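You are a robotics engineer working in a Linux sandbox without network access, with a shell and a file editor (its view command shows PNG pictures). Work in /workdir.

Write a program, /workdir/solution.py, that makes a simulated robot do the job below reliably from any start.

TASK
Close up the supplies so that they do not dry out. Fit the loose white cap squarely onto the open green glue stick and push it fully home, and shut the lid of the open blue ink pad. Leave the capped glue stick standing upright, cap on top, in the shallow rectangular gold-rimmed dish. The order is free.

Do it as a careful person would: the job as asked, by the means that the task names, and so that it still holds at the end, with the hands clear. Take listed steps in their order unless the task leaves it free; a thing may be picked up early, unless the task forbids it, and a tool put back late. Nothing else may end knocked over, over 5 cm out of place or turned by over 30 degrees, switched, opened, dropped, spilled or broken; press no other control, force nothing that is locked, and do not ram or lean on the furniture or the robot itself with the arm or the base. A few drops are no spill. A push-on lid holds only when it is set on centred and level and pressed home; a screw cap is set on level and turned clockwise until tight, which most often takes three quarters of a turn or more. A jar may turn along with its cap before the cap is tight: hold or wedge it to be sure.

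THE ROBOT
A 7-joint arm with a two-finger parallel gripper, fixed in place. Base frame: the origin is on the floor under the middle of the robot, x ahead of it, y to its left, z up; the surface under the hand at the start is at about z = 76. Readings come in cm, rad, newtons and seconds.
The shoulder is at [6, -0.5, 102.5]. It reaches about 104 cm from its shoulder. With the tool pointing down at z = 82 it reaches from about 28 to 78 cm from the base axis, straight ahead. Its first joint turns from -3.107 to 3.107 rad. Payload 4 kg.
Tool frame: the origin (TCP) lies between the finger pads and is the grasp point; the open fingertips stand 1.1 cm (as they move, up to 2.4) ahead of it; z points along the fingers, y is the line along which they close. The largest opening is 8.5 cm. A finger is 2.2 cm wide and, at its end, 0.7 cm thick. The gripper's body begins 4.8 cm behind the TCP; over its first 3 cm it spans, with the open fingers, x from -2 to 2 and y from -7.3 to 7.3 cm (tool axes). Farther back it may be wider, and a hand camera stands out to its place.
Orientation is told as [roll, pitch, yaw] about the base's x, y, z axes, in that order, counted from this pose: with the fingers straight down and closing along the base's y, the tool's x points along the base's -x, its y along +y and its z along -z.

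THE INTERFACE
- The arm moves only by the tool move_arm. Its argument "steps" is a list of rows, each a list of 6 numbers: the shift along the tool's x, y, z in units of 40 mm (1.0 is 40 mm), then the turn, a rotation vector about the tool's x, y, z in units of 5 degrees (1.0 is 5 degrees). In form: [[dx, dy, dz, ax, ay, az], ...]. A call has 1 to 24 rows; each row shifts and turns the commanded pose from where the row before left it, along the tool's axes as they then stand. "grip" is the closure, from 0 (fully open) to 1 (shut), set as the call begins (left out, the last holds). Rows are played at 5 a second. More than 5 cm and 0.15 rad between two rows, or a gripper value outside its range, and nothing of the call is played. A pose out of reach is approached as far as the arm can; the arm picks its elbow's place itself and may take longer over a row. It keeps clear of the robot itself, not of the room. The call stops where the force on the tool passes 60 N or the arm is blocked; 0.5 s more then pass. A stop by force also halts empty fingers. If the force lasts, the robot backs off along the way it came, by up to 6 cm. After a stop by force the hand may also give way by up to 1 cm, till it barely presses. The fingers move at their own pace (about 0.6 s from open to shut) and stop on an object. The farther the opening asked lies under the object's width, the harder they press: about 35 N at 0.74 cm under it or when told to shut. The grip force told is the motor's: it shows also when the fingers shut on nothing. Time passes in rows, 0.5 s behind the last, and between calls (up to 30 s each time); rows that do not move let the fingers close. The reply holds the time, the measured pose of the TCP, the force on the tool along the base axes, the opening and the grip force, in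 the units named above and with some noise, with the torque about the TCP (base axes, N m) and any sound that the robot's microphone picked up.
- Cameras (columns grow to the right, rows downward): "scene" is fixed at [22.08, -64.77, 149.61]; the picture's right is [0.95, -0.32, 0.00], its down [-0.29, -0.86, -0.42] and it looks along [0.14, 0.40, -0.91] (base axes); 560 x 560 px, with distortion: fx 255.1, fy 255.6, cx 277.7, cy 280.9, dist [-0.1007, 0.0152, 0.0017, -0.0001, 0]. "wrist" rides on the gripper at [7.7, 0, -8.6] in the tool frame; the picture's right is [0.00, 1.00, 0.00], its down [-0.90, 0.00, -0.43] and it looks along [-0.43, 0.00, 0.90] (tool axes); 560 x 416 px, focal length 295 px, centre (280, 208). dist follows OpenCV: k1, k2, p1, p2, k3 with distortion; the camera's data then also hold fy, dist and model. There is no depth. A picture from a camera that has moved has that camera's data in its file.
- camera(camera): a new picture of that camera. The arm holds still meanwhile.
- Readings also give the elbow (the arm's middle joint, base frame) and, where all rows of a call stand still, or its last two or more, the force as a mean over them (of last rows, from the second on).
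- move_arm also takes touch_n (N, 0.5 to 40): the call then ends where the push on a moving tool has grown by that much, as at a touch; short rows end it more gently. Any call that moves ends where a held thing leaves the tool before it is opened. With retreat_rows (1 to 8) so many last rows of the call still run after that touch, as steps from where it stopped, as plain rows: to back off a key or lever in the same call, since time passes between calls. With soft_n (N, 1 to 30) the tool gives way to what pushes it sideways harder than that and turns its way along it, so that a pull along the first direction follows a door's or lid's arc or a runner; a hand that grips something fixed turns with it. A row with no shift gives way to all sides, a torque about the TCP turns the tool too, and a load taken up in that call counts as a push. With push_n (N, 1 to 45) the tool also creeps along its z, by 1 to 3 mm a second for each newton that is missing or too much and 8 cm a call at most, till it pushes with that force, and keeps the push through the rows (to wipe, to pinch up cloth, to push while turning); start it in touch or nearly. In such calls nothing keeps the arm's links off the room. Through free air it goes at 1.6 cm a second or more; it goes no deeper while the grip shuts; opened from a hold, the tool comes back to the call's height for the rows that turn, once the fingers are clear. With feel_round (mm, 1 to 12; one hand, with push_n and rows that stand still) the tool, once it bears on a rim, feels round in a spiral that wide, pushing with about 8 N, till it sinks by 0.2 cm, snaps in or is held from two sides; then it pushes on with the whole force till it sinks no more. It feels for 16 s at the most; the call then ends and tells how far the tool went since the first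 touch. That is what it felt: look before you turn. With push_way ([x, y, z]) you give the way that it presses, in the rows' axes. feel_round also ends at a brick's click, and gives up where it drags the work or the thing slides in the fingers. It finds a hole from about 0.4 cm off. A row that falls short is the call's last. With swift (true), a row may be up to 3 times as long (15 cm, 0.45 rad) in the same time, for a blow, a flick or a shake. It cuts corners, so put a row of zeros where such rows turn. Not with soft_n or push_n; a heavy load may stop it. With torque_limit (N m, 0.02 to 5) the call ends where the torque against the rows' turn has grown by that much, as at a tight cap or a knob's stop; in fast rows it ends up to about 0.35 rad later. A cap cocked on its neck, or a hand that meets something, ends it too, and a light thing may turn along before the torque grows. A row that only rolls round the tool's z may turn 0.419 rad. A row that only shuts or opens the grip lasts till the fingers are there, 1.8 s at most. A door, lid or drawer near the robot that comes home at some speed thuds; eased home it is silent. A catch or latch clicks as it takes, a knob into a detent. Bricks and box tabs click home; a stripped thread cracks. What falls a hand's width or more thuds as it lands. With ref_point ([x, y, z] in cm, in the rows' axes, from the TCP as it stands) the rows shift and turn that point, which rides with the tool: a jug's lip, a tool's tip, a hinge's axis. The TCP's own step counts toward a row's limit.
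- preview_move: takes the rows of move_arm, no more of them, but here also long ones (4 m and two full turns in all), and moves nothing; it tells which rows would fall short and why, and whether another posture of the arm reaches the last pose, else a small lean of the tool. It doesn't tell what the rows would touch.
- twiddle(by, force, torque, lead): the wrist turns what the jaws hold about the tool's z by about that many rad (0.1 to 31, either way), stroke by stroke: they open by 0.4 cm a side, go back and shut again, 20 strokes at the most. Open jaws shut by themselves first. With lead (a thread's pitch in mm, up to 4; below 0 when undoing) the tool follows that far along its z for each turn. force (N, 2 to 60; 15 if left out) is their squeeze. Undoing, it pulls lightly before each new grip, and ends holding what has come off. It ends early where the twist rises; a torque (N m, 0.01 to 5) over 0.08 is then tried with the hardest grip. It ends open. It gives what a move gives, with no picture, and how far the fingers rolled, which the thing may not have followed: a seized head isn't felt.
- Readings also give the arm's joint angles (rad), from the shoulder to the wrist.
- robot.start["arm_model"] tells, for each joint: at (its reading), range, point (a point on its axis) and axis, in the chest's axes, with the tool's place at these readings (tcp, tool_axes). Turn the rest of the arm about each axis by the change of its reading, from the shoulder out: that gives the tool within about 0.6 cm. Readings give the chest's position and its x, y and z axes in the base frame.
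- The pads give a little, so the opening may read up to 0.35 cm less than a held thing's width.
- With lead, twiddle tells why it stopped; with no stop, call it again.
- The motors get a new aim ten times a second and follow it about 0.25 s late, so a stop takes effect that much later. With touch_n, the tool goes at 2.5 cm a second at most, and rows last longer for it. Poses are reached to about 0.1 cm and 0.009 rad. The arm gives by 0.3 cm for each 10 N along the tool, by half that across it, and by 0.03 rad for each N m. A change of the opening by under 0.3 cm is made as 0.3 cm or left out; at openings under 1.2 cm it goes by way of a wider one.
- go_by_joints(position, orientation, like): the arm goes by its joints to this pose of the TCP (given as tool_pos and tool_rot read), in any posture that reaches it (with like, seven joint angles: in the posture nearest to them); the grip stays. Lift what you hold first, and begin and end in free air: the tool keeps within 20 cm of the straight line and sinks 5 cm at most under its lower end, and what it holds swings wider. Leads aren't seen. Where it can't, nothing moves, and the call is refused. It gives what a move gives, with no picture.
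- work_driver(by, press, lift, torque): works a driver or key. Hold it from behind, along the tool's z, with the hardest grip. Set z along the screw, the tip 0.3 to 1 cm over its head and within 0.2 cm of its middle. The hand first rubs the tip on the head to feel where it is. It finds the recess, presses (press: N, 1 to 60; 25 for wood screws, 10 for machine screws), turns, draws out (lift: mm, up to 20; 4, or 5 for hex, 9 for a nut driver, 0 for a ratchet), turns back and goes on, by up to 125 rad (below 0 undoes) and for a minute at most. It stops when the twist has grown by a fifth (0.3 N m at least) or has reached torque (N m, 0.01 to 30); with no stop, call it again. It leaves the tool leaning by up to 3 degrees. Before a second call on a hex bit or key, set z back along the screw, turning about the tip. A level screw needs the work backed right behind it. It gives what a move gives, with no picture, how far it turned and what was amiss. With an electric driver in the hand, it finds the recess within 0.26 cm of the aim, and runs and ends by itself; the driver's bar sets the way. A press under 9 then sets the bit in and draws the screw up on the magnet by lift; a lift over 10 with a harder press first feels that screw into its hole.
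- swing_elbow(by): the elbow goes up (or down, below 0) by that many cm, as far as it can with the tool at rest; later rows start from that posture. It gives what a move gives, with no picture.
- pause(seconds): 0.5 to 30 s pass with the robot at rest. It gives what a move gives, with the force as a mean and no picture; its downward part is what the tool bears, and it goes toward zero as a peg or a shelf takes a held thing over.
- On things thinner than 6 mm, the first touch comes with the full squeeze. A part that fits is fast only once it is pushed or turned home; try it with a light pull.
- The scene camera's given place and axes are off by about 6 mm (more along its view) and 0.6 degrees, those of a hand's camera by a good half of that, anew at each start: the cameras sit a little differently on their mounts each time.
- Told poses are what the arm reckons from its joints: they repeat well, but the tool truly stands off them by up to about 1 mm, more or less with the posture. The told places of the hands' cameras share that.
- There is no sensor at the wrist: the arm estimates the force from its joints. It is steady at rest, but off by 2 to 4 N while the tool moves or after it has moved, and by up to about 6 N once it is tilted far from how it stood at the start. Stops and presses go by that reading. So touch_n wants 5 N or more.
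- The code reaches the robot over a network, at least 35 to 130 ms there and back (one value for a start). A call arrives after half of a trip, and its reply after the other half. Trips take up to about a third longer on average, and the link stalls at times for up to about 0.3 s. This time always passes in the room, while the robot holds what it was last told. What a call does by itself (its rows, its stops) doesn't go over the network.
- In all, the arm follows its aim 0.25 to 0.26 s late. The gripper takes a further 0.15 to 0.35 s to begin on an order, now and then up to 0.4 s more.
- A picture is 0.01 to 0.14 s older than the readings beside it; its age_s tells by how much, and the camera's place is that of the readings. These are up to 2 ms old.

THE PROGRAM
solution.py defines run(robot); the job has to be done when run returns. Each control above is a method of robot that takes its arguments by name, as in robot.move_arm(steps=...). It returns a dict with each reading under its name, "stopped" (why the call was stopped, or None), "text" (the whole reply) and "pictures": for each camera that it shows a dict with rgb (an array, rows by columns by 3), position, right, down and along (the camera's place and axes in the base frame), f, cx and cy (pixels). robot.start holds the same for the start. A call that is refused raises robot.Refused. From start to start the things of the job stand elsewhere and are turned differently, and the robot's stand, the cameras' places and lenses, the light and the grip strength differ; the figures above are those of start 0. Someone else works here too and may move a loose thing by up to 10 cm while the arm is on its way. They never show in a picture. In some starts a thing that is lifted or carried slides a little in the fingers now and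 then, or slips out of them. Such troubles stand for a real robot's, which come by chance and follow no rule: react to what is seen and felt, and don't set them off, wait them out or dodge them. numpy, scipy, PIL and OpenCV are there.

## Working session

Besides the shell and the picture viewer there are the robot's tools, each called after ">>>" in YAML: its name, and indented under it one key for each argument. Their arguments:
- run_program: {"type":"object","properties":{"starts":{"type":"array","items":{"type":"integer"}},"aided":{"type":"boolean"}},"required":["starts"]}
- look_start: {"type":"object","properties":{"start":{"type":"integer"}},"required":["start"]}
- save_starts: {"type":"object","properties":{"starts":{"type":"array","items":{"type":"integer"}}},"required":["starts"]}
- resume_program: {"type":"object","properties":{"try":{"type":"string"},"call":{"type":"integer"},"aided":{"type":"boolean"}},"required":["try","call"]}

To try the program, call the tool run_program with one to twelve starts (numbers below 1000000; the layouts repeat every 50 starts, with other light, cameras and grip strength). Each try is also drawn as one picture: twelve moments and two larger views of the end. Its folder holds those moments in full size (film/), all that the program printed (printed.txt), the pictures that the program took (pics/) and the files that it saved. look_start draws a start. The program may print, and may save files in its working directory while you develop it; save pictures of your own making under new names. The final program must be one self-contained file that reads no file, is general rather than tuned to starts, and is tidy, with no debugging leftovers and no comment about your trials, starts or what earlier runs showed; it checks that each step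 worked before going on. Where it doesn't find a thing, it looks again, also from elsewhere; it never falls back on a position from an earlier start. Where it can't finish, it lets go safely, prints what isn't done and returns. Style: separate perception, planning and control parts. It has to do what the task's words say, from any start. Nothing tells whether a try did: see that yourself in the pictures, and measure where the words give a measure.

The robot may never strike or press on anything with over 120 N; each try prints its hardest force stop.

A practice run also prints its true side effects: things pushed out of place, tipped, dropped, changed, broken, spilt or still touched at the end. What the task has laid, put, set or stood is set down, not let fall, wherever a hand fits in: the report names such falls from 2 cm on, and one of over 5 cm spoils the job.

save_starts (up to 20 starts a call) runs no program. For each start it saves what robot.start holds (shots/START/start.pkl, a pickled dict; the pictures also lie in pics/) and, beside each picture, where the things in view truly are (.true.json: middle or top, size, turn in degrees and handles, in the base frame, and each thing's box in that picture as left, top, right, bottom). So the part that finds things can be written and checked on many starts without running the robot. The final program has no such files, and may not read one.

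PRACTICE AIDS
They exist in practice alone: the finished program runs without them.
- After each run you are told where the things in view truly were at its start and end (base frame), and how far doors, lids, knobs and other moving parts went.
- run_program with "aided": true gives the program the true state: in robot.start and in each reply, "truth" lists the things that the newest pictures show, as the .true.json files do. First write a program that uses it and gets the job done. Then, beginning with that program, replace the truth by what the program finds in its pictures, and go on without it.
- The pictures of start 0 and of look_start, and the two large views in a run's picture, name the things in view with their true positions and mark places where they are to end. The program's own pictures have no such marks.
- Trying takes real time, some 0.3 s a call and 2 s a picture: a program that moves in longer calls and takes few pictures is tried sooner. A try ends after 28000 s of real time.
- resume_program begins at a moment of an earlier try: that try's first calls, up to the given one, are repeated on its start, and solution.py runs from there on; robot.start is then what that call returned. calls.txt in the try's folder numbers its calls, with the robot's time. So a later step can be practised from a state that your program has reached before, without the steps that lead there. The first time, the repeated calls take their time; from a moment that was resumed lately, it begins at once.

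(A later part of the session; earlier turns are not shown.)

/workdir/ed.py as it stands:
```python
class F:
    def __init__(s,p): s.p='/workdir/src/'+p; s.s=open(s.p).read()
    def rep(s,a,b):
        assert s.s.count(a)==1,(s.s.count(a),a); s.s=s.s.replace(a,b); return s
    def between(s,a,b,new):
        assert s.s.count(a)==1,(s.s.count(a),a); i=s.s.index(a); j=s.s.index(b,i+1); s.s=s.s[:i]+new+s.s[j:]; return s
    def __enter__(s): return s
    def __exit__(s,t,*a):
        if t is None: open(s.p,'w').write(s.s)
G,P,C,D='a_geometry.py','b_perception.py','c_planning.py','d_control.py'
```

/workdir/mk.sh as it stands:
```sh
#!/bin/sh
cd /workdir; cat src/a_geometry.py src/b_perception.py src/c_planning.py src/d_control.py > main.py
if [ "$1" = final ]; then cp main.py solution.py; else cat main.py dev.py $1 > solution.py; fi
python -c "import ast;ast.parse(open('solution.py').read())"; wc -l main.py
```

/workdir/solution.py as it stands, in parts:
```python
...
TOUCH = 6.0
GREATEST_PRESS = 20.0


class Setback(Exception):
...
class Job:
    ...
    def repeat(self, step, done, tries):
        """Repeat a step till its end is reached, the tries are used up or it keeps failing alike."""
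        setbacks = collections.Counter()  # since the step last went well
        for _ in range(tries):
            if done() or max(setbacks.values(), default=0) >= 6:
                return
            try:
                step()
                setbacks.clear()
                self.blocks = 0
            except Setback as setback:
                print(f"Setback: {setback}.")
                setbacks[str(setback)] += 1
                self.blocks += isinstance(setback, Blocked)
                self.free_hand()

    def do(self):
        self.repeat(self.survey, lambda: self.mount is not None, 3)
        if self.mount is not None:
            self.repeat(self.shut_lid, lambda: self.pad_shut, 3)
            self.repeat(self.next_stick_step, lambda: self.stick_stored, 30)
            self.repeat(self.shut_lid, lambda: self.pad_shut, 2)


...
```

```bash
cd /workdir; cat > e.py <<'EOF'
from ed import *
with F(D) as f:
    f.rep('default=0) >= 6:','default=0) >= MOST_ALIKE_SETBACKS:')
    f.rep('GREATEST_PRESS = 20.0\n','GREATEST_PRESS = 20.0\nMOST_ALIKE_SETBACKS = 9\n')
    f.rep('lambda: self.stick_stored, 30)','lambda: self.stick_stored, 45)')
EOF
python e.py; ./mk.sh final; grep -n "MOST_ALIKE" solution.py
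```

```text
1625 main.py
1004:MOST_ALIKE_SETBACKS = 9
1599:            if done() or max(setbacks.values(), default=0) >= MOST_ALIKE_SETBACKS:
```

>>> run_program:
  starts: [212,213,214,215,216,217,218,219,220,221,222,223]

```text
start 212: the program ran to its end; ended at 232 s after 109 calls; force stops 0; side effects: none; picture: runs/032_start212/film.png
truly, at the start (base frame, cm): glue stick middle [49.0, 2.4, 80.1], turned 27.0 degrees; blue ink pad lid middle [75.0, 16.3, 80.5], turned to 110.1 degrees (shut 0.0, open 150.0); gold-rimmed dish middle [85.7, -35.8, 77.1], turned 180.0 degrees; glue stick cap middle [61.0, 18.0, 77.3], turned -180.0 degrees
truly, at the end (base frame, cm): glue stick middle [85.3, -37.7, 80.8], turned 14.0 degrees; blue ink pad lid middle [75.1, 22.2, 77.6], turned to -0.0 degrees (shut 0.0, open 150.0); gold-rimmed dish middle [85.7, -35.8, 77.1], turned 180.0 degrees; ball-tipped scoring stylus middle [67.1, -36.0, 76.4], turned 68.0 degrees; glue stick cap middle [85.3, -37.7, 84.6], turned 152.0 degrees; pencil middle [66.0, -18.0, 76.4], turned -92.0 degrees; camper card middle [81.7, -24.6, 76.6], its own corners [[85.8, -19.8, 76.5], [78.2, -19.3, 76.7], [77.6, -29.5, 76.5], [85.1, -30.0, 76.4]], 100% lying open; card with little trees middle [82.2, -25.4, 76.5], its own corners [[86.1, -20.3, 76.4], [78.5, -20.2, 76.6], [78.4, -30.4, 76.3], [86.0, -30.5, 76.3]], 100% lying open; peach striped card middle [83.1, -25.2, 76.3], its own corners [[86.8, -20.0, 76.3], [79.3, -20.1, 76.6], [79.4, -30.3, 76.3], [87.0, -30.2, 76.3]], 100% lying open; gold diamond charm middle [83.8, -33.1, 76.8], turned -155.0 degrees; width stop middle [86.4, -27.3, 78.0], slid to 0.0 (shut 0.0, open 9.0); hello stamp middle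 [55.0, -18.0, 77.5], turned -176.0 degrees; black offcut middle [81.9, -15.6, 76.6], its own corners [[84.7, -10.7, 76.4], [76.4, -14.5, 76.3], [79.1, -20.5, 76.5], [87.5, -16.7, 76.5]], 100% lying open; gold aeroplane middle [87.8, -34.1, 76.8], turned -158.0 degrees; gold button middle [74.8, -8.6, 76.8], turned -61.0 degrees; bead cup middle [68.0, -53.0, 79.3], turned -180.0 degrees
truly, parts that move: blue ink pad lid turns from 0 (shut) to 150 (open) degrees: 110.1 at the start, -0 to 110.1 on the way, -0 at the end; red ink pad lid turns from 0 (shut) to 150 (open) degrees: -0 at the start, -0 to -0 on the way, -0 at the end; daylight lamp switch rocker turns from -7 (shut) to 7 (open) degrees: 7 at the start, 7 to 7 on the way, 7 at the end; middle middle embellishment cabinet drawer slides from 0 (shut) to 125 (open) mm: 0 at the start, 0 to 0 on the way, 0 at the end; bottom middle embellishment cabinet drawer slides from 0 (shut) to 125 (open) mm: 0 at the start, 0 to 0 on the way, 0 at the end; spray cleaner trigger turns from 0 (shut) to 20 (open) degrees: -0 at the start, -0 to -0 on the way, -0 at the end; bottom left embellishment cabinet drawer slides from 0 (shut) to 125 (open) mm: 0 at the start, 0 to 0 on the way, 0 at the end; trimmer rail turns from 0 (shut) to 100 (open) degrees: -0 at the start, -0 to -0 on the way, -0 at the end
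Done.

start 213: the program ran to its end; ended at 219 s after 109 calls; force stops 0; side effects: none; picture: runs/032_start213/film.png
truly, at the start (base frame, cm): glue stick middle [59.8, 10.7, 80.1], turned 152.0 degrees; blue ink pad lid middle [75.0, 16.3, 80.5], turned to 110.1 degrees (shut 0.0, open 150.0); gold-rimmed dish middle [85.7, -35.9, 77.1], turned 180.0 degrees; glue stick cap middle [61.0, 18.0, 77.3], turned 180.0 degrees; white chipboard tag middle [44.0, -6.0, 76.1], turned 171.0 degrees
truly, at the end (base frame, cm): glue stick middle [85.5, -37.2, 80.8], turned 130.0 degrees; blue ink pad lid middle [75.1, 22.2, 77.6], turned to -0.0 degrees (shut 0.0, open 150.0); gold-rimmed dish middle [85.7, -35.9, 77.1], turned 180.0 degrees; ball-tipped scoring stylus middle [67.1, -36.0, 76.4], turned 68.0 degrees; glue stick cap middle [85.5, -37.2, 84.6], turned 122.0 degrees; pencil middle [66.0, -18.0, 76.4], turned -92.0 degrees; camper card middle [81.7, -24.7, 76.6], its own corners [[85.8, -19.8, 76.5], [78.2, -19.3, 76.7], [77.6, -29.5, 76.5], [85.1, -30.0, 76.4]], 100% lying open; card with little trees middle [82.2, -25.4, 76.5], its own corners [[86.1, -20.3, 76.4], [78.5, -20.3, 76.6], [78.4, -30.4, 76.3], [86.0, -30.5, 76.3]], 100% lying open; peach striped card middle [83.1, -25.2, 76.3], its own corners [[86.8, -20.0, 76.3], [79.3, -20.1, 76.6], [79.4, -30.3, 76.3], [86.9, -30.2, 76.3]], 100% lying open; gold diamond charm middle [83.8, -33.2, 76.8], turned -155.0 degrees; width stop middle [86.4, -27.3, 78.0], slid to 0.0 (shut 0.0, open 9.0); hello stamp middle [55.0, -18.0, 77.5], turned -176.0 degrees; black offcut middle [81.9, -15.6, 76.6], its own corners [[84.7, -10.7, 76.4], [76.4, -14.5, 76.3], [79.1, -20.5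, 76.5], [87.4, -16.8, 76.5]], 100% lying open; gold aeroplane middle [87.8, -34.1, 76.8], turned -158.0 degrees; gold button middle [74.8, -8.7, 76.8], turned -61.0 degrees; bead cup middle [68.0, -53.0, 79.3], turned 180.0 degrees
truly, parts that move: blue ink pad lid turns from 0 (shut) to 150 (open) degrees: 110.1 at the start, -0 to 110.1 on the way, -0 at the end; red ink pad lid turns from 0 (shut) to 150 (open) degrees: -0 at the start, -0 to -0 on the way, -0 at the end; spray cleaner trigger turns from 0 (shut) to 20 (open) degrees: -0 at the start, -0 to -0 on the way, -0 at the end; daylight lamp switch rocker turns from -7 (shut) to 7 (open) degrees: 7 at the start, 7 to 7 on the way, 7 at the end; top left embellishment cabinet drawer slides from 0 (shut) to 125 (open) mm: 0 at the start, 0 to 0 on the way, 0 at the end; middle left embellishment cabinet drawer slides from 0 (shut) to 125 (open) mm: 0 at the start, 0 to 0 on the way, 0 at the end; bottom left embellishment cabinet drawer slides from 0 (shut) to 125 (open) mm: 0 at the start, 0 to 0 on the way, 0 at the end; top middle embellishment cabinet drawer slides from 0 (shut) to 125 (open) mm: 0 at the start, 0 to 0 on the way, 0 at the end
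Done.

start 214: the program ran to its end; ended at 218 s after 107 calls; force stops 0; side effects: none; picture: runs/032_start214/film.png
truly, at the start (base frame, cm): glue stick middle [43.5, 11.2, 80.1], turned -24.0 degrees; blue ink pad lid middle [75.0, 16.3, 80.5], turned to 110.1 degrees (shut 0.0, open 150.0); gold-rimmed dish middle [85.7, -35.9, 77.1], turned 180.0 degrees
truly, at the end (base frame, cm): glue stick middle [85.3, -37.6, 80.8], turned -67.0 degrees; blue ink pad lid middle [75.1, 22.1, 77.6], turned to -0.0 degrees (shut 0.0, open 150.0); gold-rimmed dish middle [85.7, -35.9, 77.1], turned 180.0 degrees; ball-tipped scoring stylus middle [67.1, -36.0, 76.4], turned 68.0 degrees; glue stick cap middle [85.3, -37.6, 84.6], turned 135.0 degrees; pencil middle [66.0, -18.0, 76.4], turned -92.0 degrees; camper card middle [81.7, -24.7, 76.6], its own corners [[85.8, -19.8, 76.5], [78.2, -19.3, 76.7], [77.6, -29.5, 76.5], [85.1, -30.0, 76.4]], 100% lying open; card with little trees middle [82.2, -25.4, 76.5], its own corners [[86.1, -20.3, 76.4], [78.5, -20.3, 76.6], [78.4, -30.4, 76.3], [86.0, -30.5, 76.3]], 100% lying open; peach striped card middle [83.1, -25.2, 76.3], its own corners [[86.8, -20.0, 76.3], [79.3, -20.1, 76.6], [79.4, -30.3, 76.3], [86.9, -30.2, 76.3]], 100% lying open; gold diamond charm middle [83.8, -33.2, 76.8], turned -155.0 degrees; width stop middle [86.4, -27.3, 78.0], slid to 0.0 (shut 0.0, open 9.0); hello stamp middle [55.0, -18.0, 77.5], turned -176.0 degrees; black offcut middle [81.9, -15.6, 76.6], its own corners [[84.7, -10.7, 76.4], [76.4, -14.5, 76.3], [79.1, -20.5, 76.5], [87.4, -16.8, 76.5]], 100% lying open; gold aeroplane middle [87.8, -34.1, 76.8], turned -158.0 degrees; gold button middle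 [74.8, -8.7, 76.8], turned -61.0 degrees; bead cup middle [68.0, -53.0, 79.3], turned 180.0 degrees
truly, parts that move: blue ink pad lid turns from 0 (shut) to 150 (open) degrees: 110.1 at the start, -0 to 110.1 on the way, -0 at the end; red ink pad lid turns from 0 (shut) to 150 (open) degrees: -0 at the start, -0 to -0 on the way, -0 at the end; spray cleaner trigger turns from 0 (shut) to 20 (open) degrees: -0 at the start, -0 to -0 on the way, -0 at the end; daylight lamp switch rocker turns from -7 (shut) to 7 (open) degrees: 7 at the start, 7 to 7 on the way, 7 at the end; top left embellishment cabinet drawer slides from 0 (shut) to 125 (open) mm: 0 at the start, 0 to 0 on the way, 0 at the end; middle left embellishment cabinet drawer slides from 0 (shut) to 125 (open) mm: 0 at the start, 0 to 0 on the way, 0 at the end; bottom left embellishment cabinet drawer slides from 0 (shut) to 125 (open) mm: 0 at the start, 0 to 0 on the way, 0 at the end; top middle embellishment cabinet drawer slides from 0 (shut) to 125 (open) mm: 0 at the start, 0 to 0 on the way, 0 at the end
Done.

start 215: the program ran to its end; ended at 222 s after 110 calls; force stops 0; side effects: none; picture: runs/032_start215/film.png
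truly, at the start (base frame, cm): glue stick middle [47.4, -15.1, 80.1], turned 101.0 degrees; blue ink pad lid middle [64.6, -41.5, 80.5], turned to 110.1 degrees (shut 0.0, open 150.0); gold-rimmed dish middle [32.8, -88.5, 77.1], turned -40.0 degrees; glue stick cap middle [55.9, -30.4, 77.3], turned 135.0 degrees; white chipboard tag middle [26.9, -35.4, 76.1], turned 126.0 degrees; brown chipboard tag middle [33.9, -42.4, 76.1], turned 142.0 degrees; red marker middle [48.8, -44.4, 76.8], turned 121.0 degrees; red marker cap middle [44.2, -47.0, 76.8], turned 121.0 degrees; blue ink pad middle [68.6, -37.5, 76.7], turned 135.0 degrees
truly, at the end (base frame, cm): glue stick middle [34.3, -88.0, 80.8], turned 50.0 degrees; gold-rimmed dish middle [32.8, -88.5, 77.1], turned -40.0 degrees; ball-tipped scoring stylus middle [22.0, -72.9, 76.4], turned 23.0 degrees; glue stick cap middle [34.3, -88.0, 84.6], turned 96.0 degrees; camper card middle [40.4, -75.2, 76.6], its own corners [[46.7, -74.7, 76.5], [41.7, -69.0, 76.7], [34.0, -75.7, 76.5], [39.0, -81.4, 76.4]], 100% lying open; card with little trees middle [40.2, -76.1, 76.5], its own corners [[46.5, -75.2, 76.4], [41.2, -69.8, 76.6], [33.9, -76.9, 76.3], [39.2, -82.4, 76.3]], 100% lying open; pencil middle [33.9, -59.4, 76.4], turned -137.0 degrees; peach striped card middle [41.0, -76.6, 76.3], its own corners [[47.3, -75.6, 76.3], [41.8, -70.3, 76.6], [34.7, -77.5, 76.3], [40.1, -82.9, 76.3]], 100% lying open; width stop middle [41.8, -80.4, 78.0], slid to 0.0 (shut 0.0, open 9.0); gold aeroplane middle [30.1, -88.6, 76.8], turned -18.0 degrees; black offcut middle [46.9, -69.0, 76.6], its own corners [[52.3, -67.5, 76.4], [43.8, -64.3, 76.3], [41.4, -70.4, 76.5], [50.0, -73.7, 76.5]], 100% lying open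; hello stamp middle [26.2, -51.6, 77.5], turned 139.0 degrees; gold diamond charm middle [32.5, -91.8, 76.8], turned -15.0 degrees; bead cup middle [10.6, -85.6, 79.3], turned 135.0 degrees; small white bowl middle [3.5, -77.1, 78.1], turned 135.0 degrees; clear charm box middle [50.0, -59.1, 77.6], turned 123.0 degrees
truly, parts that move: blue ink pad lid turns from 0 (shut) to 150 (open) degrees: 110.1 at the start, -0 to 110.1 on the way, -0 at the end; red ink pad lid turns from 0 (shut) to 150 (open) degrees: -0 at the start, -0 to -0 on the way, -0 at the end; width stop slides from 0 (shut) to 90 (open) mm: 0 at the start, 0 to 0 on the way, 0 at the end
Done.

start 216: the program ran to its end; ended at 236 s after 113 calls; force stops 0; side effects: none; picture: runs/032_start216/film.png
truly, at the start (base frame, cm): glue stick middle [50.1, -11.4, 80.1], turned -121.0 degrees; blue ink pad lid middle [64.6, -41.5, 80.5], turned to 110.1 degrees (shut 0.0, open 150.0); gold-rimmed dish middle [35.2, -85.9, 77.1], turned 135.0 degrees; glue stick cap middle [55.9, -30.4, 77.3], turned 135.0 degrees; white chipboard tag middle [26.9, -35.4, 76.1], turned 126.0 degrees; brown chipboard tag middle [33.9, -42.4, 76.1], turned 142.0 degrees
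truly, at the end (base frame, cm): glue stick middle [33.9, -86.5, 80.8], turned -179.0 degrees; blue ink pad lid middle [68.8, -37.4, 77.6], turned to -0.0 degrees (shut 0.0, open 150.0); gold-rimmed dish middle [35.2, -85.9, 77.1], turned 135.0 degrees; ball-tipped scoring stylus middle [22.0, -72.9, 76.4], turned 23.0 degrees; glue stick cap middle [33.9, -86.5, 84.6], turned 95.0 degrees; pencil middle [33.9, -59.4, 76.4], turned -137.0 degrees; camper card middle [40.4, -75.2, 76.6], its own corners [[46.7, -74.7, 76.5], [41.7, -69.0, 76.7], [34.0, -75.7, 76.5], [39.0, -81.4, 76.4]], 100% lying open; card with little trees middle [40.2, -76.1, 76.5], its own corners [[46.5, -75.2, 76.4], [41.2, -69.8, 76.6], [33.9, -76.9, 76.3], [39.2, -82.4, 76.3]], 100% lying open; peach striped card middle [41.0, -76.6, 76.3], its own corners [[47.3, -75.6, 76.3], [41.8, -70.3, 76.6], [34.7, -77.5, 76.3], [40.1, -82.9, 76.3]], 100% lying open; gold diamond charm middle [35.8, -82.7, 76.8], turned 160.0 degrees; width stop middle [41.8, -80.4, 78.0], slid to 0.0 (shut 0.0, open 9.0); hello stamp middle [26.2, -51.6, 77.5], turned 139.0 degrees; black offcut middle [46.9, -69.0, 76.6], its own corners [[52.3, -67.5, 76.4], [43.8, -64.3, 76.3], [41.4, -70.4, 76.5], [50.0, -73.7, 76.5]], 100% lying open; gold button middle [46.8, -59.0, 76.8], turned -106.0 degrees; gold aeroplane middle [38.0, -86.2, 76.8], turned 157.0 degrees; clear charm box middle [50.0, -59.1, 77.6], turned 123.0 degrees
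truly, parts that move: blue ink pad lid turns from 0 (shut) to 150 (open) degrees: 110.1 at the start, 0 to 110.1 on the way, -0 at the end; red ink pad lid turns from 0 (shut) to 150 (open) degrees: -0 at the start, -0 to -0 on the way, -0 at the end; trimmer rail turns from 0 (shut) to 100 (open) degrees: -0 at the start, -0 to -0 on the way, -0 at the end; width stop slides from 0 (shut) to 90 (open) mm: 0 at the start, 0 to 0 on the way, 0 at the end
Done.

start 217: the program ran to its end; ended at 237 s after 115 calls; force stops 0; side effects: none; picture: runs/032_start217/film.png
truly, at the start (base frame, cm): glue stick middle [49.1, 25.0, 80.1], turned 10.0 degrees; blue ink pad lid middle [75.0, 16.3, 80.5], turned to 110.1 degrees (shut 0.0, open 150.0); gold-rimmed dish middle [85.7, -35.9, 77.1], turned 180.0 degrees; brown chipboard tag middle [54.0, -6.0, 76.1], turned -173.0 degrees; white chipboard tag middle [44.0, -6.0, 76.1], turned 171.0 degrees; red marker cap middle [64.5, -2.0, 76.8], turned 166.0 degrees; red marker middle [65.9, 3.1, 76.8], turned 166.0 degrees; hello stamp middle [55.0, -18.0, 77.5], turned -176.0 degrees; memories stamp middle [45.0, -18.0, 77.5], turned 175.0 degrees; glue stick cap middle [61.0, 18.0, 77.3], turned 180.0 degrees; pencil middle [66.0, -18.0, 76.4], turned -92.0 degrees; gold button middle [74.8, -8.7, 76.8], turned -61.0 degrees; crepe glue eraser middle [33.0, -15.0, 76.5], turned -168.0 degrees; gold button middle [76.1, -2.8, 76.8], turned -146.0 degrees; gold button middle [77.1, -3.5, 77.1], turned -27.0 degrees; gold button middle [76.9, -4.7, 76.8], turned -112.0 degrees
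truly, at the end (base frame, cm): glue stick middle [85.7, -37.2, 80.8], turned -28.0 degrees; blue ink pad lid middle [75.0, 22.1, 77.6], turned to -0.0 degrees (shut 0.0, open 150.0); gold-rimmed dish middle [85.7, -35.9, 77.1], turned 180.0 degrees; ball-tipped scoring stylus middle [67.1, -36.0, 76.4], turned 68.0 degrees; glue stick cap middle [85.7, -37.2, 84.6], turned 154.0 degrees; pencil middle [66.0, -18.0, 76.4], turned -92.0 degrees; camper card middle [81.7, -24.7, 76.6], its own corners [[85.8, -19.8, 76.5], [78.2, -19.3, 76.7], [77.6, -29.5, 76.5], [85.1, -30.0, 76.4]], 100% lying open; card with little trees middle [82.2, -25.4, 76.5], its own corners [[86.1, -20.3, 76.4], [78.5, -20.3, 76.6], [78.4, -30.4, 76.3], [86.0, -30.5, 76.3]], 100% lying open; peach striped card middle [83.1, -25.2, 76.3], its own corners [[86.8, -20.0, 76.3], [79.3, -20.1, 76.6], [79.4, -30.3, 76.3], [86.9, -30.2, 76.3]], 100% lying open; gold diamond charm middle [83.8, -33.2, 76.8], turned -155.0 degrees; width stop middle [86.4, -27.3, 78.0], slid to 0.0 (shut 0.0, open 9.0); hello stamp middle [55.0, -18.0, 77.5], turned -176.0 degrees; black offcut middle [81.9, -15.6, 76.6], its own corners [[84.7, -10.7, 76.4], [76.4, -14.5, 76.3], [79.1, -20.5, 76.5], [87.4, -16.8, 76.5]], 100% lying open; gold aeroplane middle [87.8, -34.1, 76.8], turned -158.0 degrees; gold button middle [74.8, -8.7, 76.8], turned -61.0 degrees; bead cup middle [68.0, -53.0, 79.3], turned 180.0 degrees
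truly, parts that move: blue ink pad lid turns from 0 (shut) to 150 (open) degrees: 110.1 at the start, -0 to 110.1 on the way, -0 at the end; red ink pad lid turns from 0 (shut) to 150 (open) degrees: -0 at the start, -0 to -0 on the way, -0 at the end; spray cleaner trigger turns from 0 (shut) to 20 (open) degrees: -0 at the start, -0 to -0 on the way, -0 at the end; daylight lamp switch rocker turns from -7 (shut) to 7 (open) degrees: 7 at the start, 7 to 7 on the way, 7 at the end; bottom left embellishment cabinet drawer slides from 0 (shut) to 125 (open) mm: 0 at the start, 0 to 0 on the way, 0 at the end; trimmer rail turns from 0 (shut) to 100 (open) degrees: -0 at the start, -0 to -0 on the way, -0 at the end; width stop slides from 0 (shut) to 90 (open) mm: 0 at the start, 0 to 0 on the way, 0 at the end
Done.

start 218: the program ran to its end; ended at 236 s after 108 calls; force stops 0; side effects: none; picture: runs/032_start218/film.png
truly, at the start (base frame, cm): glue stick middle [45.7, 14.5, 80.1], turned -26.0 degrees; blue ink pad lid middle [75.0, 16.3, 80.5], turned to 110.1 degrees (shut 0.0, open 150.0); gold-rimmed dish middle [85.7, -35.8, 77.1], turned 180.0 degrees; memories stamp middle [45.0, -18.0, 77.5], turned 175.0 degrees; white chipboard tag middle [44.0, -6.0, 76.1], turned 171.0 degrees; hello stamp middle [55.0, -18.0, 77.5], turned -176.0 degrees; brown chipboard tag middle [54.0, -6.0, 76.1], turned -173.0 degrees; crepe glue eraser middle [33.0, -15.0, 76.5], turned -168.0 degrees; red ink pad lid middle [39.0, -29.9, 77.6], turned to -0.0 degrees (shut 0.0, open 150.0); red marker cap middle [64.5, -2.0, 76.8], turned 166.0 degrees; red ink pad middle [39.0, -30.0, 76.7], turned -180.0 degrees; pencil middle [66.0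, -18.0, 76.4], turned -92.0 degrees; red marker middle [65.9, 3.1, 76.8], turned 166.0 degrees
truly, at the end (base frame, cm): glue stick middle [85.4, -37.3, 80.8], turned -54.0 degrees; blue ink pad lid middle [75.1, 22.1, 77.6], turned to -0.0 degrees (shut 0.0, open 150.0); gold-rimmed dish middle [85.7, -35.8, 77.1], turned 180.0 degrees; ball-tipped scoring stylus middle [67.1, -36.0, 76.4], turned 68.0 degrees; glue stick cap middle [85.4, -37.3, 84.6], turned 154.0 degrees; pencil middle [66.0, -18.0, 76.4], turned -92.0 degrees; camper card middle [81.7, -24.6, 76.6], its own corners [[85.8, -19.8, 76.5], [78.2, -19.3, 76.7], [77.6, -29.5, 76.5], [85.1, -30.0, 76.4]], 100% lying open; card with little trees middle [82.2, -25.4, 76.5], its own corners [[86.1, -20.3, 76.4], [78.5, -20.2, 76.6], [78.4, -30.4, 76.3], [86.0, -30.5, 76.3]], 100% lying open; peach striped card middle [83.1, -25.2, 76.3], its own corners [[86.8, -20.0, 76.3], [79.3, -20.1, 76.6], [79.4, -30.3, 76.3], [87.0, -30.2, 76.3]], 100% lying open; gold diamond charm middle [83.8, -33.1, 76.8], turned -155.0 degrees; width stop middle [86.4, -27.3, 78.0], slid to 0.0 (shut 0.0, open 9.0); hello stamp middle [55.0, -18.0, 77.5], turned -176.0 degrees; black offcut middle [81.9, -15.6, 76.6], its own corners [[84.7, -10.7, 76.4], [76.4, -14.5, 76.3], [79.1, -20.5, 76.5], [87.5, -16.7, 76.5]], 100% lying open; gold aeroplane middle [87.8, -34.1, 76.8], turned -158.0 degrees; gold button middle [74.8, -8.6, 76.8], turned -61.0 degrees; bead cup middle [68.0, -53.0, 79.3], turned -180.0 degrees
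truly, parts that move: blue ink pad lid turns from 0 (shut) to 150 (open) degrees: 110.1 at the start, -0 to 110.1 on the way, -0 at the end; red ink pad lid turns from 0 (shut) to 150 (open) degrees: -0 at the start, -0 to -0 on the way, -0 at the end; spray cleaner trigger turns from 0 (shut) to 20 (open) degrees: -0 at the start, -0 to -0 on the way, -0 at the end; daylight lamp switch rocker turns from -7 (shut) to 7 (open) degrees: 7 at the start, 7 to 7 on the way, 7 at the end; top left embellishment cabinet drawer slides from 0 (shut) to 125 (open) mm: 0 at the start, 0 to 0 on the way, 0 at the end; middle left embellishment cabinet drawer slides from 0 (shut) to 125 (open) mm: 0 at the start, 0 to 0 on the way, 0 at the end; bottom left embellishment cabinet drawer slides from 0 (shut) to 125 (open) mm: 0 at the start, 0 to 0 on the way, 0 at the end; trimmer rail turns from 0 (shut) to 100 (open) degrees: -0 at the start, -0 to -0 on the way, -0 at the end
Done.

start 219: the program ran to its end; ended at 231 s after 110 calls; force stops 0; side effects: none; picture: runs/032_start219/film.png
truly, at the start (base frame, cm): glue stick middle [32.4, 10.8, 80.1], turned -66.0 degrees; blue ink pad lid middle [75.0, 16.3, 80.5], turned to 110.1 degrees (shut 0.0, open 150.0); gold-rimmed dish middle [85.7, -35.9, 77.1], turned 180.0 degrees; white chipboard tag middle [44.0, -6.0, 76.1], turned 171.0 degrees; brown chipboard tag middle [54.0, -6.0, 76.1], turned -173.0 degrees; glue stick cap middle [61.0, 18.0, 77.3], turned 180.0 degrees; red marker cap middle [64.5, -2.0, 76.8], turned 166.0 degrees; red marker middle [65.9, 3.1, 76.8], turned 166.0 degrees; memories stamp middle [45.0, -18.0, 77.5], turned 175.0 degrees; crepe glue eraser middle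 [33.0, -15.0, 76.5], turned -168.0 degrees; hello stamp middle [55.0, -18.0, 77.5], turned -176.0 degrees; pencil middle [66.0, -18.0, 76.4], turned -92.0 degrees; gold button middle [76.1, -2.8, 76.8], turned -146.0 degrees; gold button middle [77.1, -3.5, 77.1], turned -27.0 degrees; gold button middle [74.8, -8.7, 76.8], turned -61.0 degrees; gold button middle [76.9, -4.7, 76.8], turned -112.0 degrees
truly, at the end (base frame, cm): glue stick middle [85.7, -37.7, 80.8], turned -99.0 degrees; blue ink pad lid middle [75.1, 22.1, 77.6], turned to -0.0 degrees (shut 0.0, open 150.0); gold-rimmed dish middle [85.7, -35.9, 77.1], turned 180.0 degrees; ball-tipped scoring stylus middle [67.1, -36.0, 76.4], turned 68.0 degrees; glue stick cap middle [85.7, -37.7, 84.6], turned 152.0 degrees; pencil middle [66.0, -18.0, 76.4], turned -92.0 degrees; camper card middle [81.7, -24.7, 76.6], its own corners [[85.8, -19.8, 76.5], [78.2, -19.3, 76.7], [77.6, -29.5, 76.5], [85.1, -30.0, 76.4]], 100% lying open; card with little trees middle [82.2, -25.4, 76.5], its own corners [[86.1, -20.3, 76.4], [78.5, -20.3, 76.6], [78.4, -30.4, 76.3], [86.0, -30.5, 76.3]], 100% lying open; peach striped card middle [83.1, -25.2, 76.3], its own corners [[86.8, -20.0, 76.3], [79.3, -20.1, 76.6], [79.4, -30.3, 76.3], [86.9, -30.2, 76.3]], 100% lying open; gold diamond charm middle [83.8, -33.2, 76.8], turned -155.0 degrees; width stop middle [86.4, -27.3, 78.0], slid to 0.0 (shut 0.0, open 9.0); hello stamp middle [55.0, -18.0, 77.5], turned -176.0 degrees; black offcut middle [81.9, -15.6, 76.6], its own corners [[84.7, -10.7, 76.4], [76.4, -14.5, 76.3], [79.1, -20.5, 76.5], [87.4, -16.8, 76.5]], 100% lying open; gold aeroplane middle [87.8, -34.1, 76.8], turned -158.0 degrees; gold button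 middle [74.8, -8.7, 76.8], turned -61.0 degrees; bead cup middle [68.0, -53.0, 79.3], turned 180.0 degrees
truly, parts that move: blue ink pad lid turns from 0 (shut) to 150 (open) degrees: 110.1 at the start, -0 to 110.1 on the way, -0 at the end; red ink pad lid turns from 0 (shut) to 150 (open) degrees: -0 at the start, -0 to -0 on the way, -0 at the end; daylight lamp switch rocker turns from -7 (shut) to 7 (open) degrees: 7 at the start, 7 to 7 on the way, 7 at the end; bottom left embellishment cabinet drawer slides from 0 (shut) to 125 (open) mm: 0 at the start, 0 to 0 on the way, 0 at the end; top middle embellishment cabinet drawer slides from 0 (shut) to 125 (open) mm: 0 at the start, 0 to 0 on the way, 0 at the end; middle middle embellishment cabinet drawer slides from 0 (shut) to 125 (open) mm: 0 at the start, 0 to 0 on the way, 0 at the end; bottom middle embellishment cabinet drawer slides from 0 (shut) to 125 (open) mm: 0 at the start, 0 to 0 on the way, 0 at the end; spray cleaner trigger turns from 0 (shut) to 20 (open) degrees: -0 at the start, -0 to -0 on the way, -0 at the end
Done.

start 220: the program ran to its end; ended at 228 s after 110 calls; force stops 0; side effects: none; picture: runs/032_start220/film.png
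truly, at the start (base frame, cm): glue stick middle [48.9, -35.5, 80.1], turned -68.0 degrees; blue ink pad lid middle [64.6, -41.5, 80.5], turned to 110.1 degrees (shut 0.0, open 150.0); gold-rimmed dish middle [35.2, -85.9, 77.1], turned 135.0 degrees; glue stick cap middle [55.9, -30.4, 77.3], turned 135.0 degrees; red marker middle [48.8, -44.4, 76.8], turned 121.0 degrees; brown chipboard tag middle [33.9, -42.4, 76.1], turned 142.0 degrees; white chipboard tag middle [26.9, -35.4, 76.1], turned 126.0 degrees; red marker cap middle [44.2, -47.0, 76.8], turned 121.0 degrees; blue ink pad middle [68.6, -37.5, 76.7], turned 135.0 degrees; gold button middle [51.8, -55.8, 76.8], turned 169.0 degrees; memories stamp middle [19.1, -44.5, 77.5], turned 130.0 degrees; hello stamp middle [26.2, -51.6, 77.5], turned 139.0 degrees; gold button middle [52.0, -57.0, 77.1], turned -72.0 degrees; gold button middle [52.7, -57.7, 77.4], turned -38.0 degrees; gold button middle [51.1, -57.6, 76.8], turned -157.0 degrees; gold button middle [53.1, -57.4, 76.8], turned 152.0 degrees
truly, at the end (base frame, cm): glue stick middle [33.8, -87.0, 80.8], turned -85.0 degrees; blue ink pad lid middle [68.8, -37.4, 77.6], turned to -0.0 degrees (shut 0.0, open 150.0); gold-rimmed dish middle [35.2, -85.9, 77.1], turned 135.0 degrees; ball-tipped scoring stylus middle [22.0, -72.9, 76.4], turned 23.0 degrees; glue stick cap middle [33.8, -87.0, 84.6], turned 79.0 degrees; pencil middle [33.9, -59.4, 76.4], turned -137.0 degrees; camper card middle [40.4, -75.2, 76.6], its own corners [[46.7, -74.7, 76.5], [41.7, -69.0, 76.7], [34.0, -75.7, 76.5], [39.0, -81.4, 76.4]], 100% lying open; card with little trees middle [40.2, -76.1, 76.5], its own corners [[46.5, -75.2, 76.4], [41.2, -69.8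, 76.6], [33.9, -76.9, 76.3], [39.2, -82.4, 76.3]], 100% lying open; peach striped card middle [41.0, -76.6, 76.3], its own corners [[47.3, -75.6, 76.3], [41.8, -70.3, 76.6], [34.7, -77.5, 76.3], [40.1, -82.9, 76.3]], 100% lying open; gold diamond charm middle [35.8, -82.7, 76.8], turned 160.0 degrees; width stop middle [41.8, -80.4, 78.0], slid to 0.0 (shut 0.0, open 9.0); black offcut middle [46.9, -69.0, 76.6], its own corners [[52.3, -67.5, 76.4], [43.8, -64.3, 76.3], [41.4, -70.4, 76.5], [50.0, -73.7, 76.5]], 100% lying open; gold aeroplane middle [38.0, -86.2, 76.8], turned 157.0 degrees; gold button middle [46.8, -59.0, 76.8], turned -106.0 degrees; clear charm box middle [50.0, -59.1, 77.6], turned 123.0 degrees; gold button middle [50.0, -59.4, 76.8], turned -123.0 degrees
truly, parts that move: blue ink pad lid turns from 0 (shut) to 150 (open) degrees: 110.1 at the start, -0 to 110.1 on the way, -0 at the end; red ink pad lid turns from 0 (shut) to 150 (open) degrees: -0 at the start, -0 to -0 on the way, -0 at the end; width stop slides from 0 (shut) to 90 (open) mm: 0 at the start, 0 to 0 on the way, 0 at the end
Done.

start 221: the program ran to its end; ended at 217 s after 112 calls; force stops 0; side effects: none; picture: runs/032_start221/film.png
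truly, at the start (base frame, cm): glue stick middle [59.0, -44.7, 80.1], turned -39.0 degrees; blue ink pad lid middle [64.6, -48.6, 80.5], turned to 110.1 degrees (shut 0.0, open 150.0); gold-rimmed dish middle [35.2, -93.0, 77.1], turned 135.0 degrees; crepe glue eraser middle [12.7, -41.0, 76.5], turned 147.0 degrees; memories stamp middle [19.1, -51.6, 77.5], turned 130.0 degrees; white chipboard tag middle [26.9, -42.4, 76.1], turned 126.0 degrees; red ink pad lid middle [6.5, -55.8, 77.6], turned to -0.0 degrees (shut 0.0, open 150.0); red ink pad middle [6.4, -55.9, 76.7], turned 135.0 degrees; hello stamp middle [26.2, -58.7, 77.5], turned 139.0 degrees; brown chipboard tag middle [33.9, -49.5, 76.1], turned 142.0 degrees
truly, at the end (base frame, cm): glue stick middle [34.0, -94.4, 80.8], turned -86.0 degrees; blue ink pad lid middle [68.8, -44.5, 77.6], turned to -0.0 degrees (shut 0.0, open 150.0); gold-rimmed dish middle [35.2, -93.0, 77.1], turned 135.0 degrees; ball-tipped scoring stylus middle [22.0, -80.0, 76.4], turned 23.0 degrees; glue stick cap middle [34.0, -94.4, 84.6], turned 85.0 degrees; pencil middle [33.9, -66.5, 76.4], turned -137.0 degrees; camper card middle [40.4, -82.3, 76.6], its own corners [[46.7, -81.7, 76.5], [41.7, -76.0, 76.7], [34.0, -82.8, 76.5], [39.0, -88.5, 76.4]], 100% lying open; card with little trees middle [40.2, -83.2, 76.5], its own corners [[46.5, -82.3, 76.4], [41.2, -76.9, 76.6], [33.9, -84.0, 76.3], [39.2, -89.4, 76.3]], 100% lying open; peach striped card middle [41.0, -83.6, 76.3], its own corners [[47.3, -82.6, 76.3], [41.8, -77.3, 76.6], [34.7, -84.6, 76.3], [40.1, -89.9, 76.3]], 100% lying open; gold diamond charm middle [35.8, -89.8, 76.8], turned 160.0 degrees; width stop middle [41.8, -87.5, 78.0],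 slid to 0.0 (shut 0.0, open 9.0); black offcut middle [46.9, -76.0, 76.6], its own corners [[52.3, -74.6, 76.4], [43.8, -71.3, 76.3], [41.4, -77.5, 76.5], [50.0, -80.7, 76.5]], 100% lying open; hello stamp middle [26.2, -58.7, 77.5], turned 139.0 degrees; gold aeroplane middle [38.0, -93.2, 76.8], turned 157.0 degrees; clear charm box middle [50.0, -66.2, 77.6], turned 123.0 degrees; gold button middle [50.0, -66.4, 76.8], turned -123.0 degrees
truly, parts that move: blue ink pad lid turns from 0 (shut) to 150 (open) degrees: 110.1 at the start, -0 to 110.1 on the way, -0 at the end; red ink pad lid turns from 0 (shut) to 150 (open) degrees: -0 at the start, -0 to -0 on the way, -0 at the end; trimmer rail turns from 0 (shut) to 100 (open) degrees: -0 at the start, -0 to -0 on the way, -0 at the end; width stop slides from 0 (shut) to 90 (open) mm: 0 at the start, 0 to 0 on the way, 0 at the end; swing-out ruler turns from 0 (shut) to 90 (open) degrees: 0 at the start, 0 to 0 on the way, 0 at the end
Done.

start 222: the program ran to its end; ended at 233 s after 111 calls; force stops 0; side effects: none; picture: runs/032_start222/film.png
truly, at the start (base frame, cm): glue stick middle [43.9, 17.1, 80.1], turned 86.0 degrees; blue ink pad lid middle [75.0, 16.3, 80.5], turned to 110.1 degrees (shut 0.0, open 150.0); gold-rimmed dish middle [85.7, -35.9, 77.1], turned 180.0 degrees; memories stamp middle [45.0, -18.0, 77.5], turned 175.0 degrees; hello stamp middle [55.0, -18.0, 77.5], turned -176.0 degrees; red ink pad lid middle [39.0, -29.9, 77.6], turned to -0.0 degrees (shut 0.0, open 150.0); red ink pad middle [39.0, -30.0, 76.7], turned 180.0 degrees; pencil middle [66.0, -18.0, 76.4], turned -92.0 degrees; crepe glue eraser middle [33.0, -15.0, 76.5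], turned -168.0 degrees; brown chipboard tag middle [54.0, -6.0, 76.1], turned -173.0 degrees; white chipboard tag middle [44.0, -6.0, 76.1], turned 171.0 degrees; ball-tipped scoring stylus middle [67.1, -36.0, 76.4], turned 68.0 degrees; red marker cap middle [64.5, -2.0, 76.8], turned 166.0 degrees; spray cleaner trigger middle [28.5, -54.3, 98.5], turned to -0.0 degrees (shut 0.0, open 20.0); spray cleaner middle [32.0, -53.0, 89.5], turned 20.0 degrees; gold button middle [74.8, -8.7, 76.8], turned -61.0 degrees
truly, at the end (base frame, cm): glue stick middle [85.2, -37.4, 80.8], turned 54.0 degrees; blue ink pad lid middle [75.1, 22.1, 77.6], turned to -0.0 degrees (shut 0.0, open 150.0); gold-rimmed dish middle [85.7, -35.9, 77.1], turned 180.0 degrees; ball-tipped scoring stylus middle [67.1, -36.0, 76.4], turned 68.0 degrees; glue stick cap middle [85.2, -37.4, 84.6], turned 154.0 degrees; pencil middle [66.0, -18.0, 76.4], turned -92.0 degrees; camper card middle [81.7, -24.7, 76.6], its own corners [[85.8, -19.8, 76.5], [78.2, -19.3, 76.7], [77.6, -29.5, 76.5], [85.1, -30.0, 76.4]], 100% lying open; card with little trees middle [82.2, -25.4, 76.5], its own corners [[86.1, -20.3, 76.4], [78.5, -20.3, 76.6], [78.4, -30.4, 76.3], [86.0, -30.5, 76.3]], 100% lying open; peach striped card middle [83.1, -25.2, 76.3], its own corners [[86.8, -20.0, 76.3], [79.3, -20.1, 76.6], [79.4, -30.3, 76.3], [86.9, -30.2, 76.3]], 100% lying open; gold diamond charm middle [83.8, -33.2, 76.8], turned -155.0 degrees; width stop middle [86.4, -27.3, 78.0], slid to 0.0 (shut 0.0, open 9.0); hello stamp middle [55.0, -18.0, 77.5], turned -176.0 degrees; black offcut middle [81.9, -15.6, 76.6], its own corners [[84.7, -10.7, 76.4], [76.4, -14.5, 76.3], [79.1, -20.5, 76.5], [87.4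, -16.8, 76.5]], 100% lying open; gold aeroplane middle [87.8, -34.1, 76.8], turned -158.0 degrees; gold button middle [74.8, -8.7, 76.8], turned -61.0 degrees; clear charm box middle [77.2, -6.5, 77.6], turned 168.0 degrees
truly, parts that move: blue ink pad lid turns from 0 (shut) to 150 (open) degrees: 110.1 at the start, -0 to 110.1 on the way, -0 at the end; red ink pad lid turns from 0 (shut) to 150 (open) degrees: -0 at the start, -0 to -0 on the way, -0 at the end; spray cleaner trigger turns from 0 (shut) to 20 (open) degrees: -0 at the start, -0 to -0 on the way, -0 at the end; daylight lamp switch rocker turns from -7 (shut) to 7 (open) degrees: 7 at the start, 7 to 7 on the way, 7 at the end; middle left embellishment cabinet drawer slides from 0 (shut) to 125 (open) mm: 0 at the start, 0 to 0 on the way, 0 at the end; bottom left embellishment cabinet drawer slides from 0 (shut) to 125 (open) mm: 0 at the start, 0 to 0 on the way, 0 at the end; top middle embellishment cabinet drawer slides from 0 (shut) to 125 (open) mm: 0 at the start, 0 to 0 on the way, 0 at the end; middle middle embellishment cabinet drawer slides from 0 (shut) to 125 (open) mm: 0 at the start, 0 to 0 on the way, 0 at the end
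Done.

start 223: the program ran to its end; ended at 229 s after 109 calls; force stops 0; side effects: none; picture: runs/032_start223/film.png
truly, at the start (base frame, cm): glue stick middle [46.0, -11.5, 80.1], turned -75.0 degrees; blue ink pad lid middle [64.6, -41.5, 80.5], turned to 110.1 degrees (shut 0.0, open 150.0); gold-rimmed dish middle [35.2, -85.9, 77.1], turned 135.0 degrees; memories stamp middle [19.1, -44.5, 77.5], turned 130.0 degrees; hello stamp middle [26.2, -51.6, 77.5], turned 139.0 degrees; white chipboard tag middle [26.9, -35.4, 76.1], turned 126.0 degrees; crepe glue eraser middle [12.7, -33.9, 76.5], turned 147.0 degrees; brown chipboard tag middle [33.9, -42.4, 76.1], turned 142.0 degrees; red ink pad lid middle [6.5, -48.7, 77.6], turned to -0.0 degrees (shut 0.0, open 150.0); red ink pad middle [6.4, -48.8, 76.7], turned 135.0 degrees; pencil middle [33.9, -59.4, 76.4], turned -137.0 degrees; red marker cap middle [44.2, -47.0, 76.8], turned 121.0 degrees; red marker middle [48.8, -44.4, 76.8], turned 121.0 degrees
truly, at the end (base frame, cm): glue stick middle [33.9, -86.9, 80.8], turned -131.0 degrees; blue ink pad lid middle [68.8, -37.4, 77.6], turned to -0.0 degrees (shut 0.0, open 150.0); gold-rimmed dish middle [35.2, -85.9, 77.1], turned 135.0 degrees; ball-tipped scoring stylus middle [22.0, -72.9, 76.4], turned 23.0 degrees; glue stick cap middle [33.9, -86.9, 84.6], turned 107.0 degrees; pencil middle [33.9, -59.4, 76.4], turned -137.0 degrees; camper card middle [40.4, -75.2, 76.6], its own corners [[46.7, -74.7, 76.5], [41.7, -69.0, 76.7], [34.0, -75.7, 76.5], [39.0, -81.4, 76.4]], 100% lying open; card with little trees middle [40.2, -76.1, 76.5], its own corners [[46.5, -75.2, 76.4], [41.2, -69.8, 76.6],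 [33.9, -76.9, 76.3], [39.2, -82.4, 76.3]], 100% lying open; peach striped card middle [41.0, -76.6, 76.3], its own corners [[47.3, -75.6, 76.3], [41.8, -70.3, 76.6], [34.7, -77.5, 76.3], [40.1, -82.9, 76.3]], 100% lying open; gold diamond charm middle [35.8, -82.7, 76.8], turned 160.0 degrees; width stop middle [41.8, -80.4, 78.0], slid to 0.0 (shut 0.0, open 9.0); hello stamp middle [26.2, -51.6, 77.5], turned 139.0 degrees; black offcut middle [46.9, -69.0, 76.6], its own corners [[52.3, -67.5, 76.4], [43.8, -64.3, 76.3], [41.4, -70.4, 76.5], [50.0, -73.7, 76.5]], 100% lying open; gold aeroplane middle [38.0, -86.2, 76.8], turned 157.0 degrees; clear charm box middle [50.0, -59.1, 77.6], turned 123.0 degrees; gold button middle [50.0, -59.4, 76.8], turned -123.0 degrees
truly, parts that move: blue ink pad lid turns from 0 (shut) to 150 (open) degrees: 110.1 at the start, -0 to 110.1 on the way, -0 at the end; red ink pad lid turns from 0 (shut) to 150 (open) degrees: -0 at the start, -0 to -0 on the way, -0 at the end; trimmer rail turns from 0 (shut) to 100 (open) degrees: -0 at the start, -0 to -0 on the way, -0 at the end; width stop slides from 0 (shut) to 90 (open) mm: 0 at the start, 0 to 0 on the way, 0 at the end
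Done.
```

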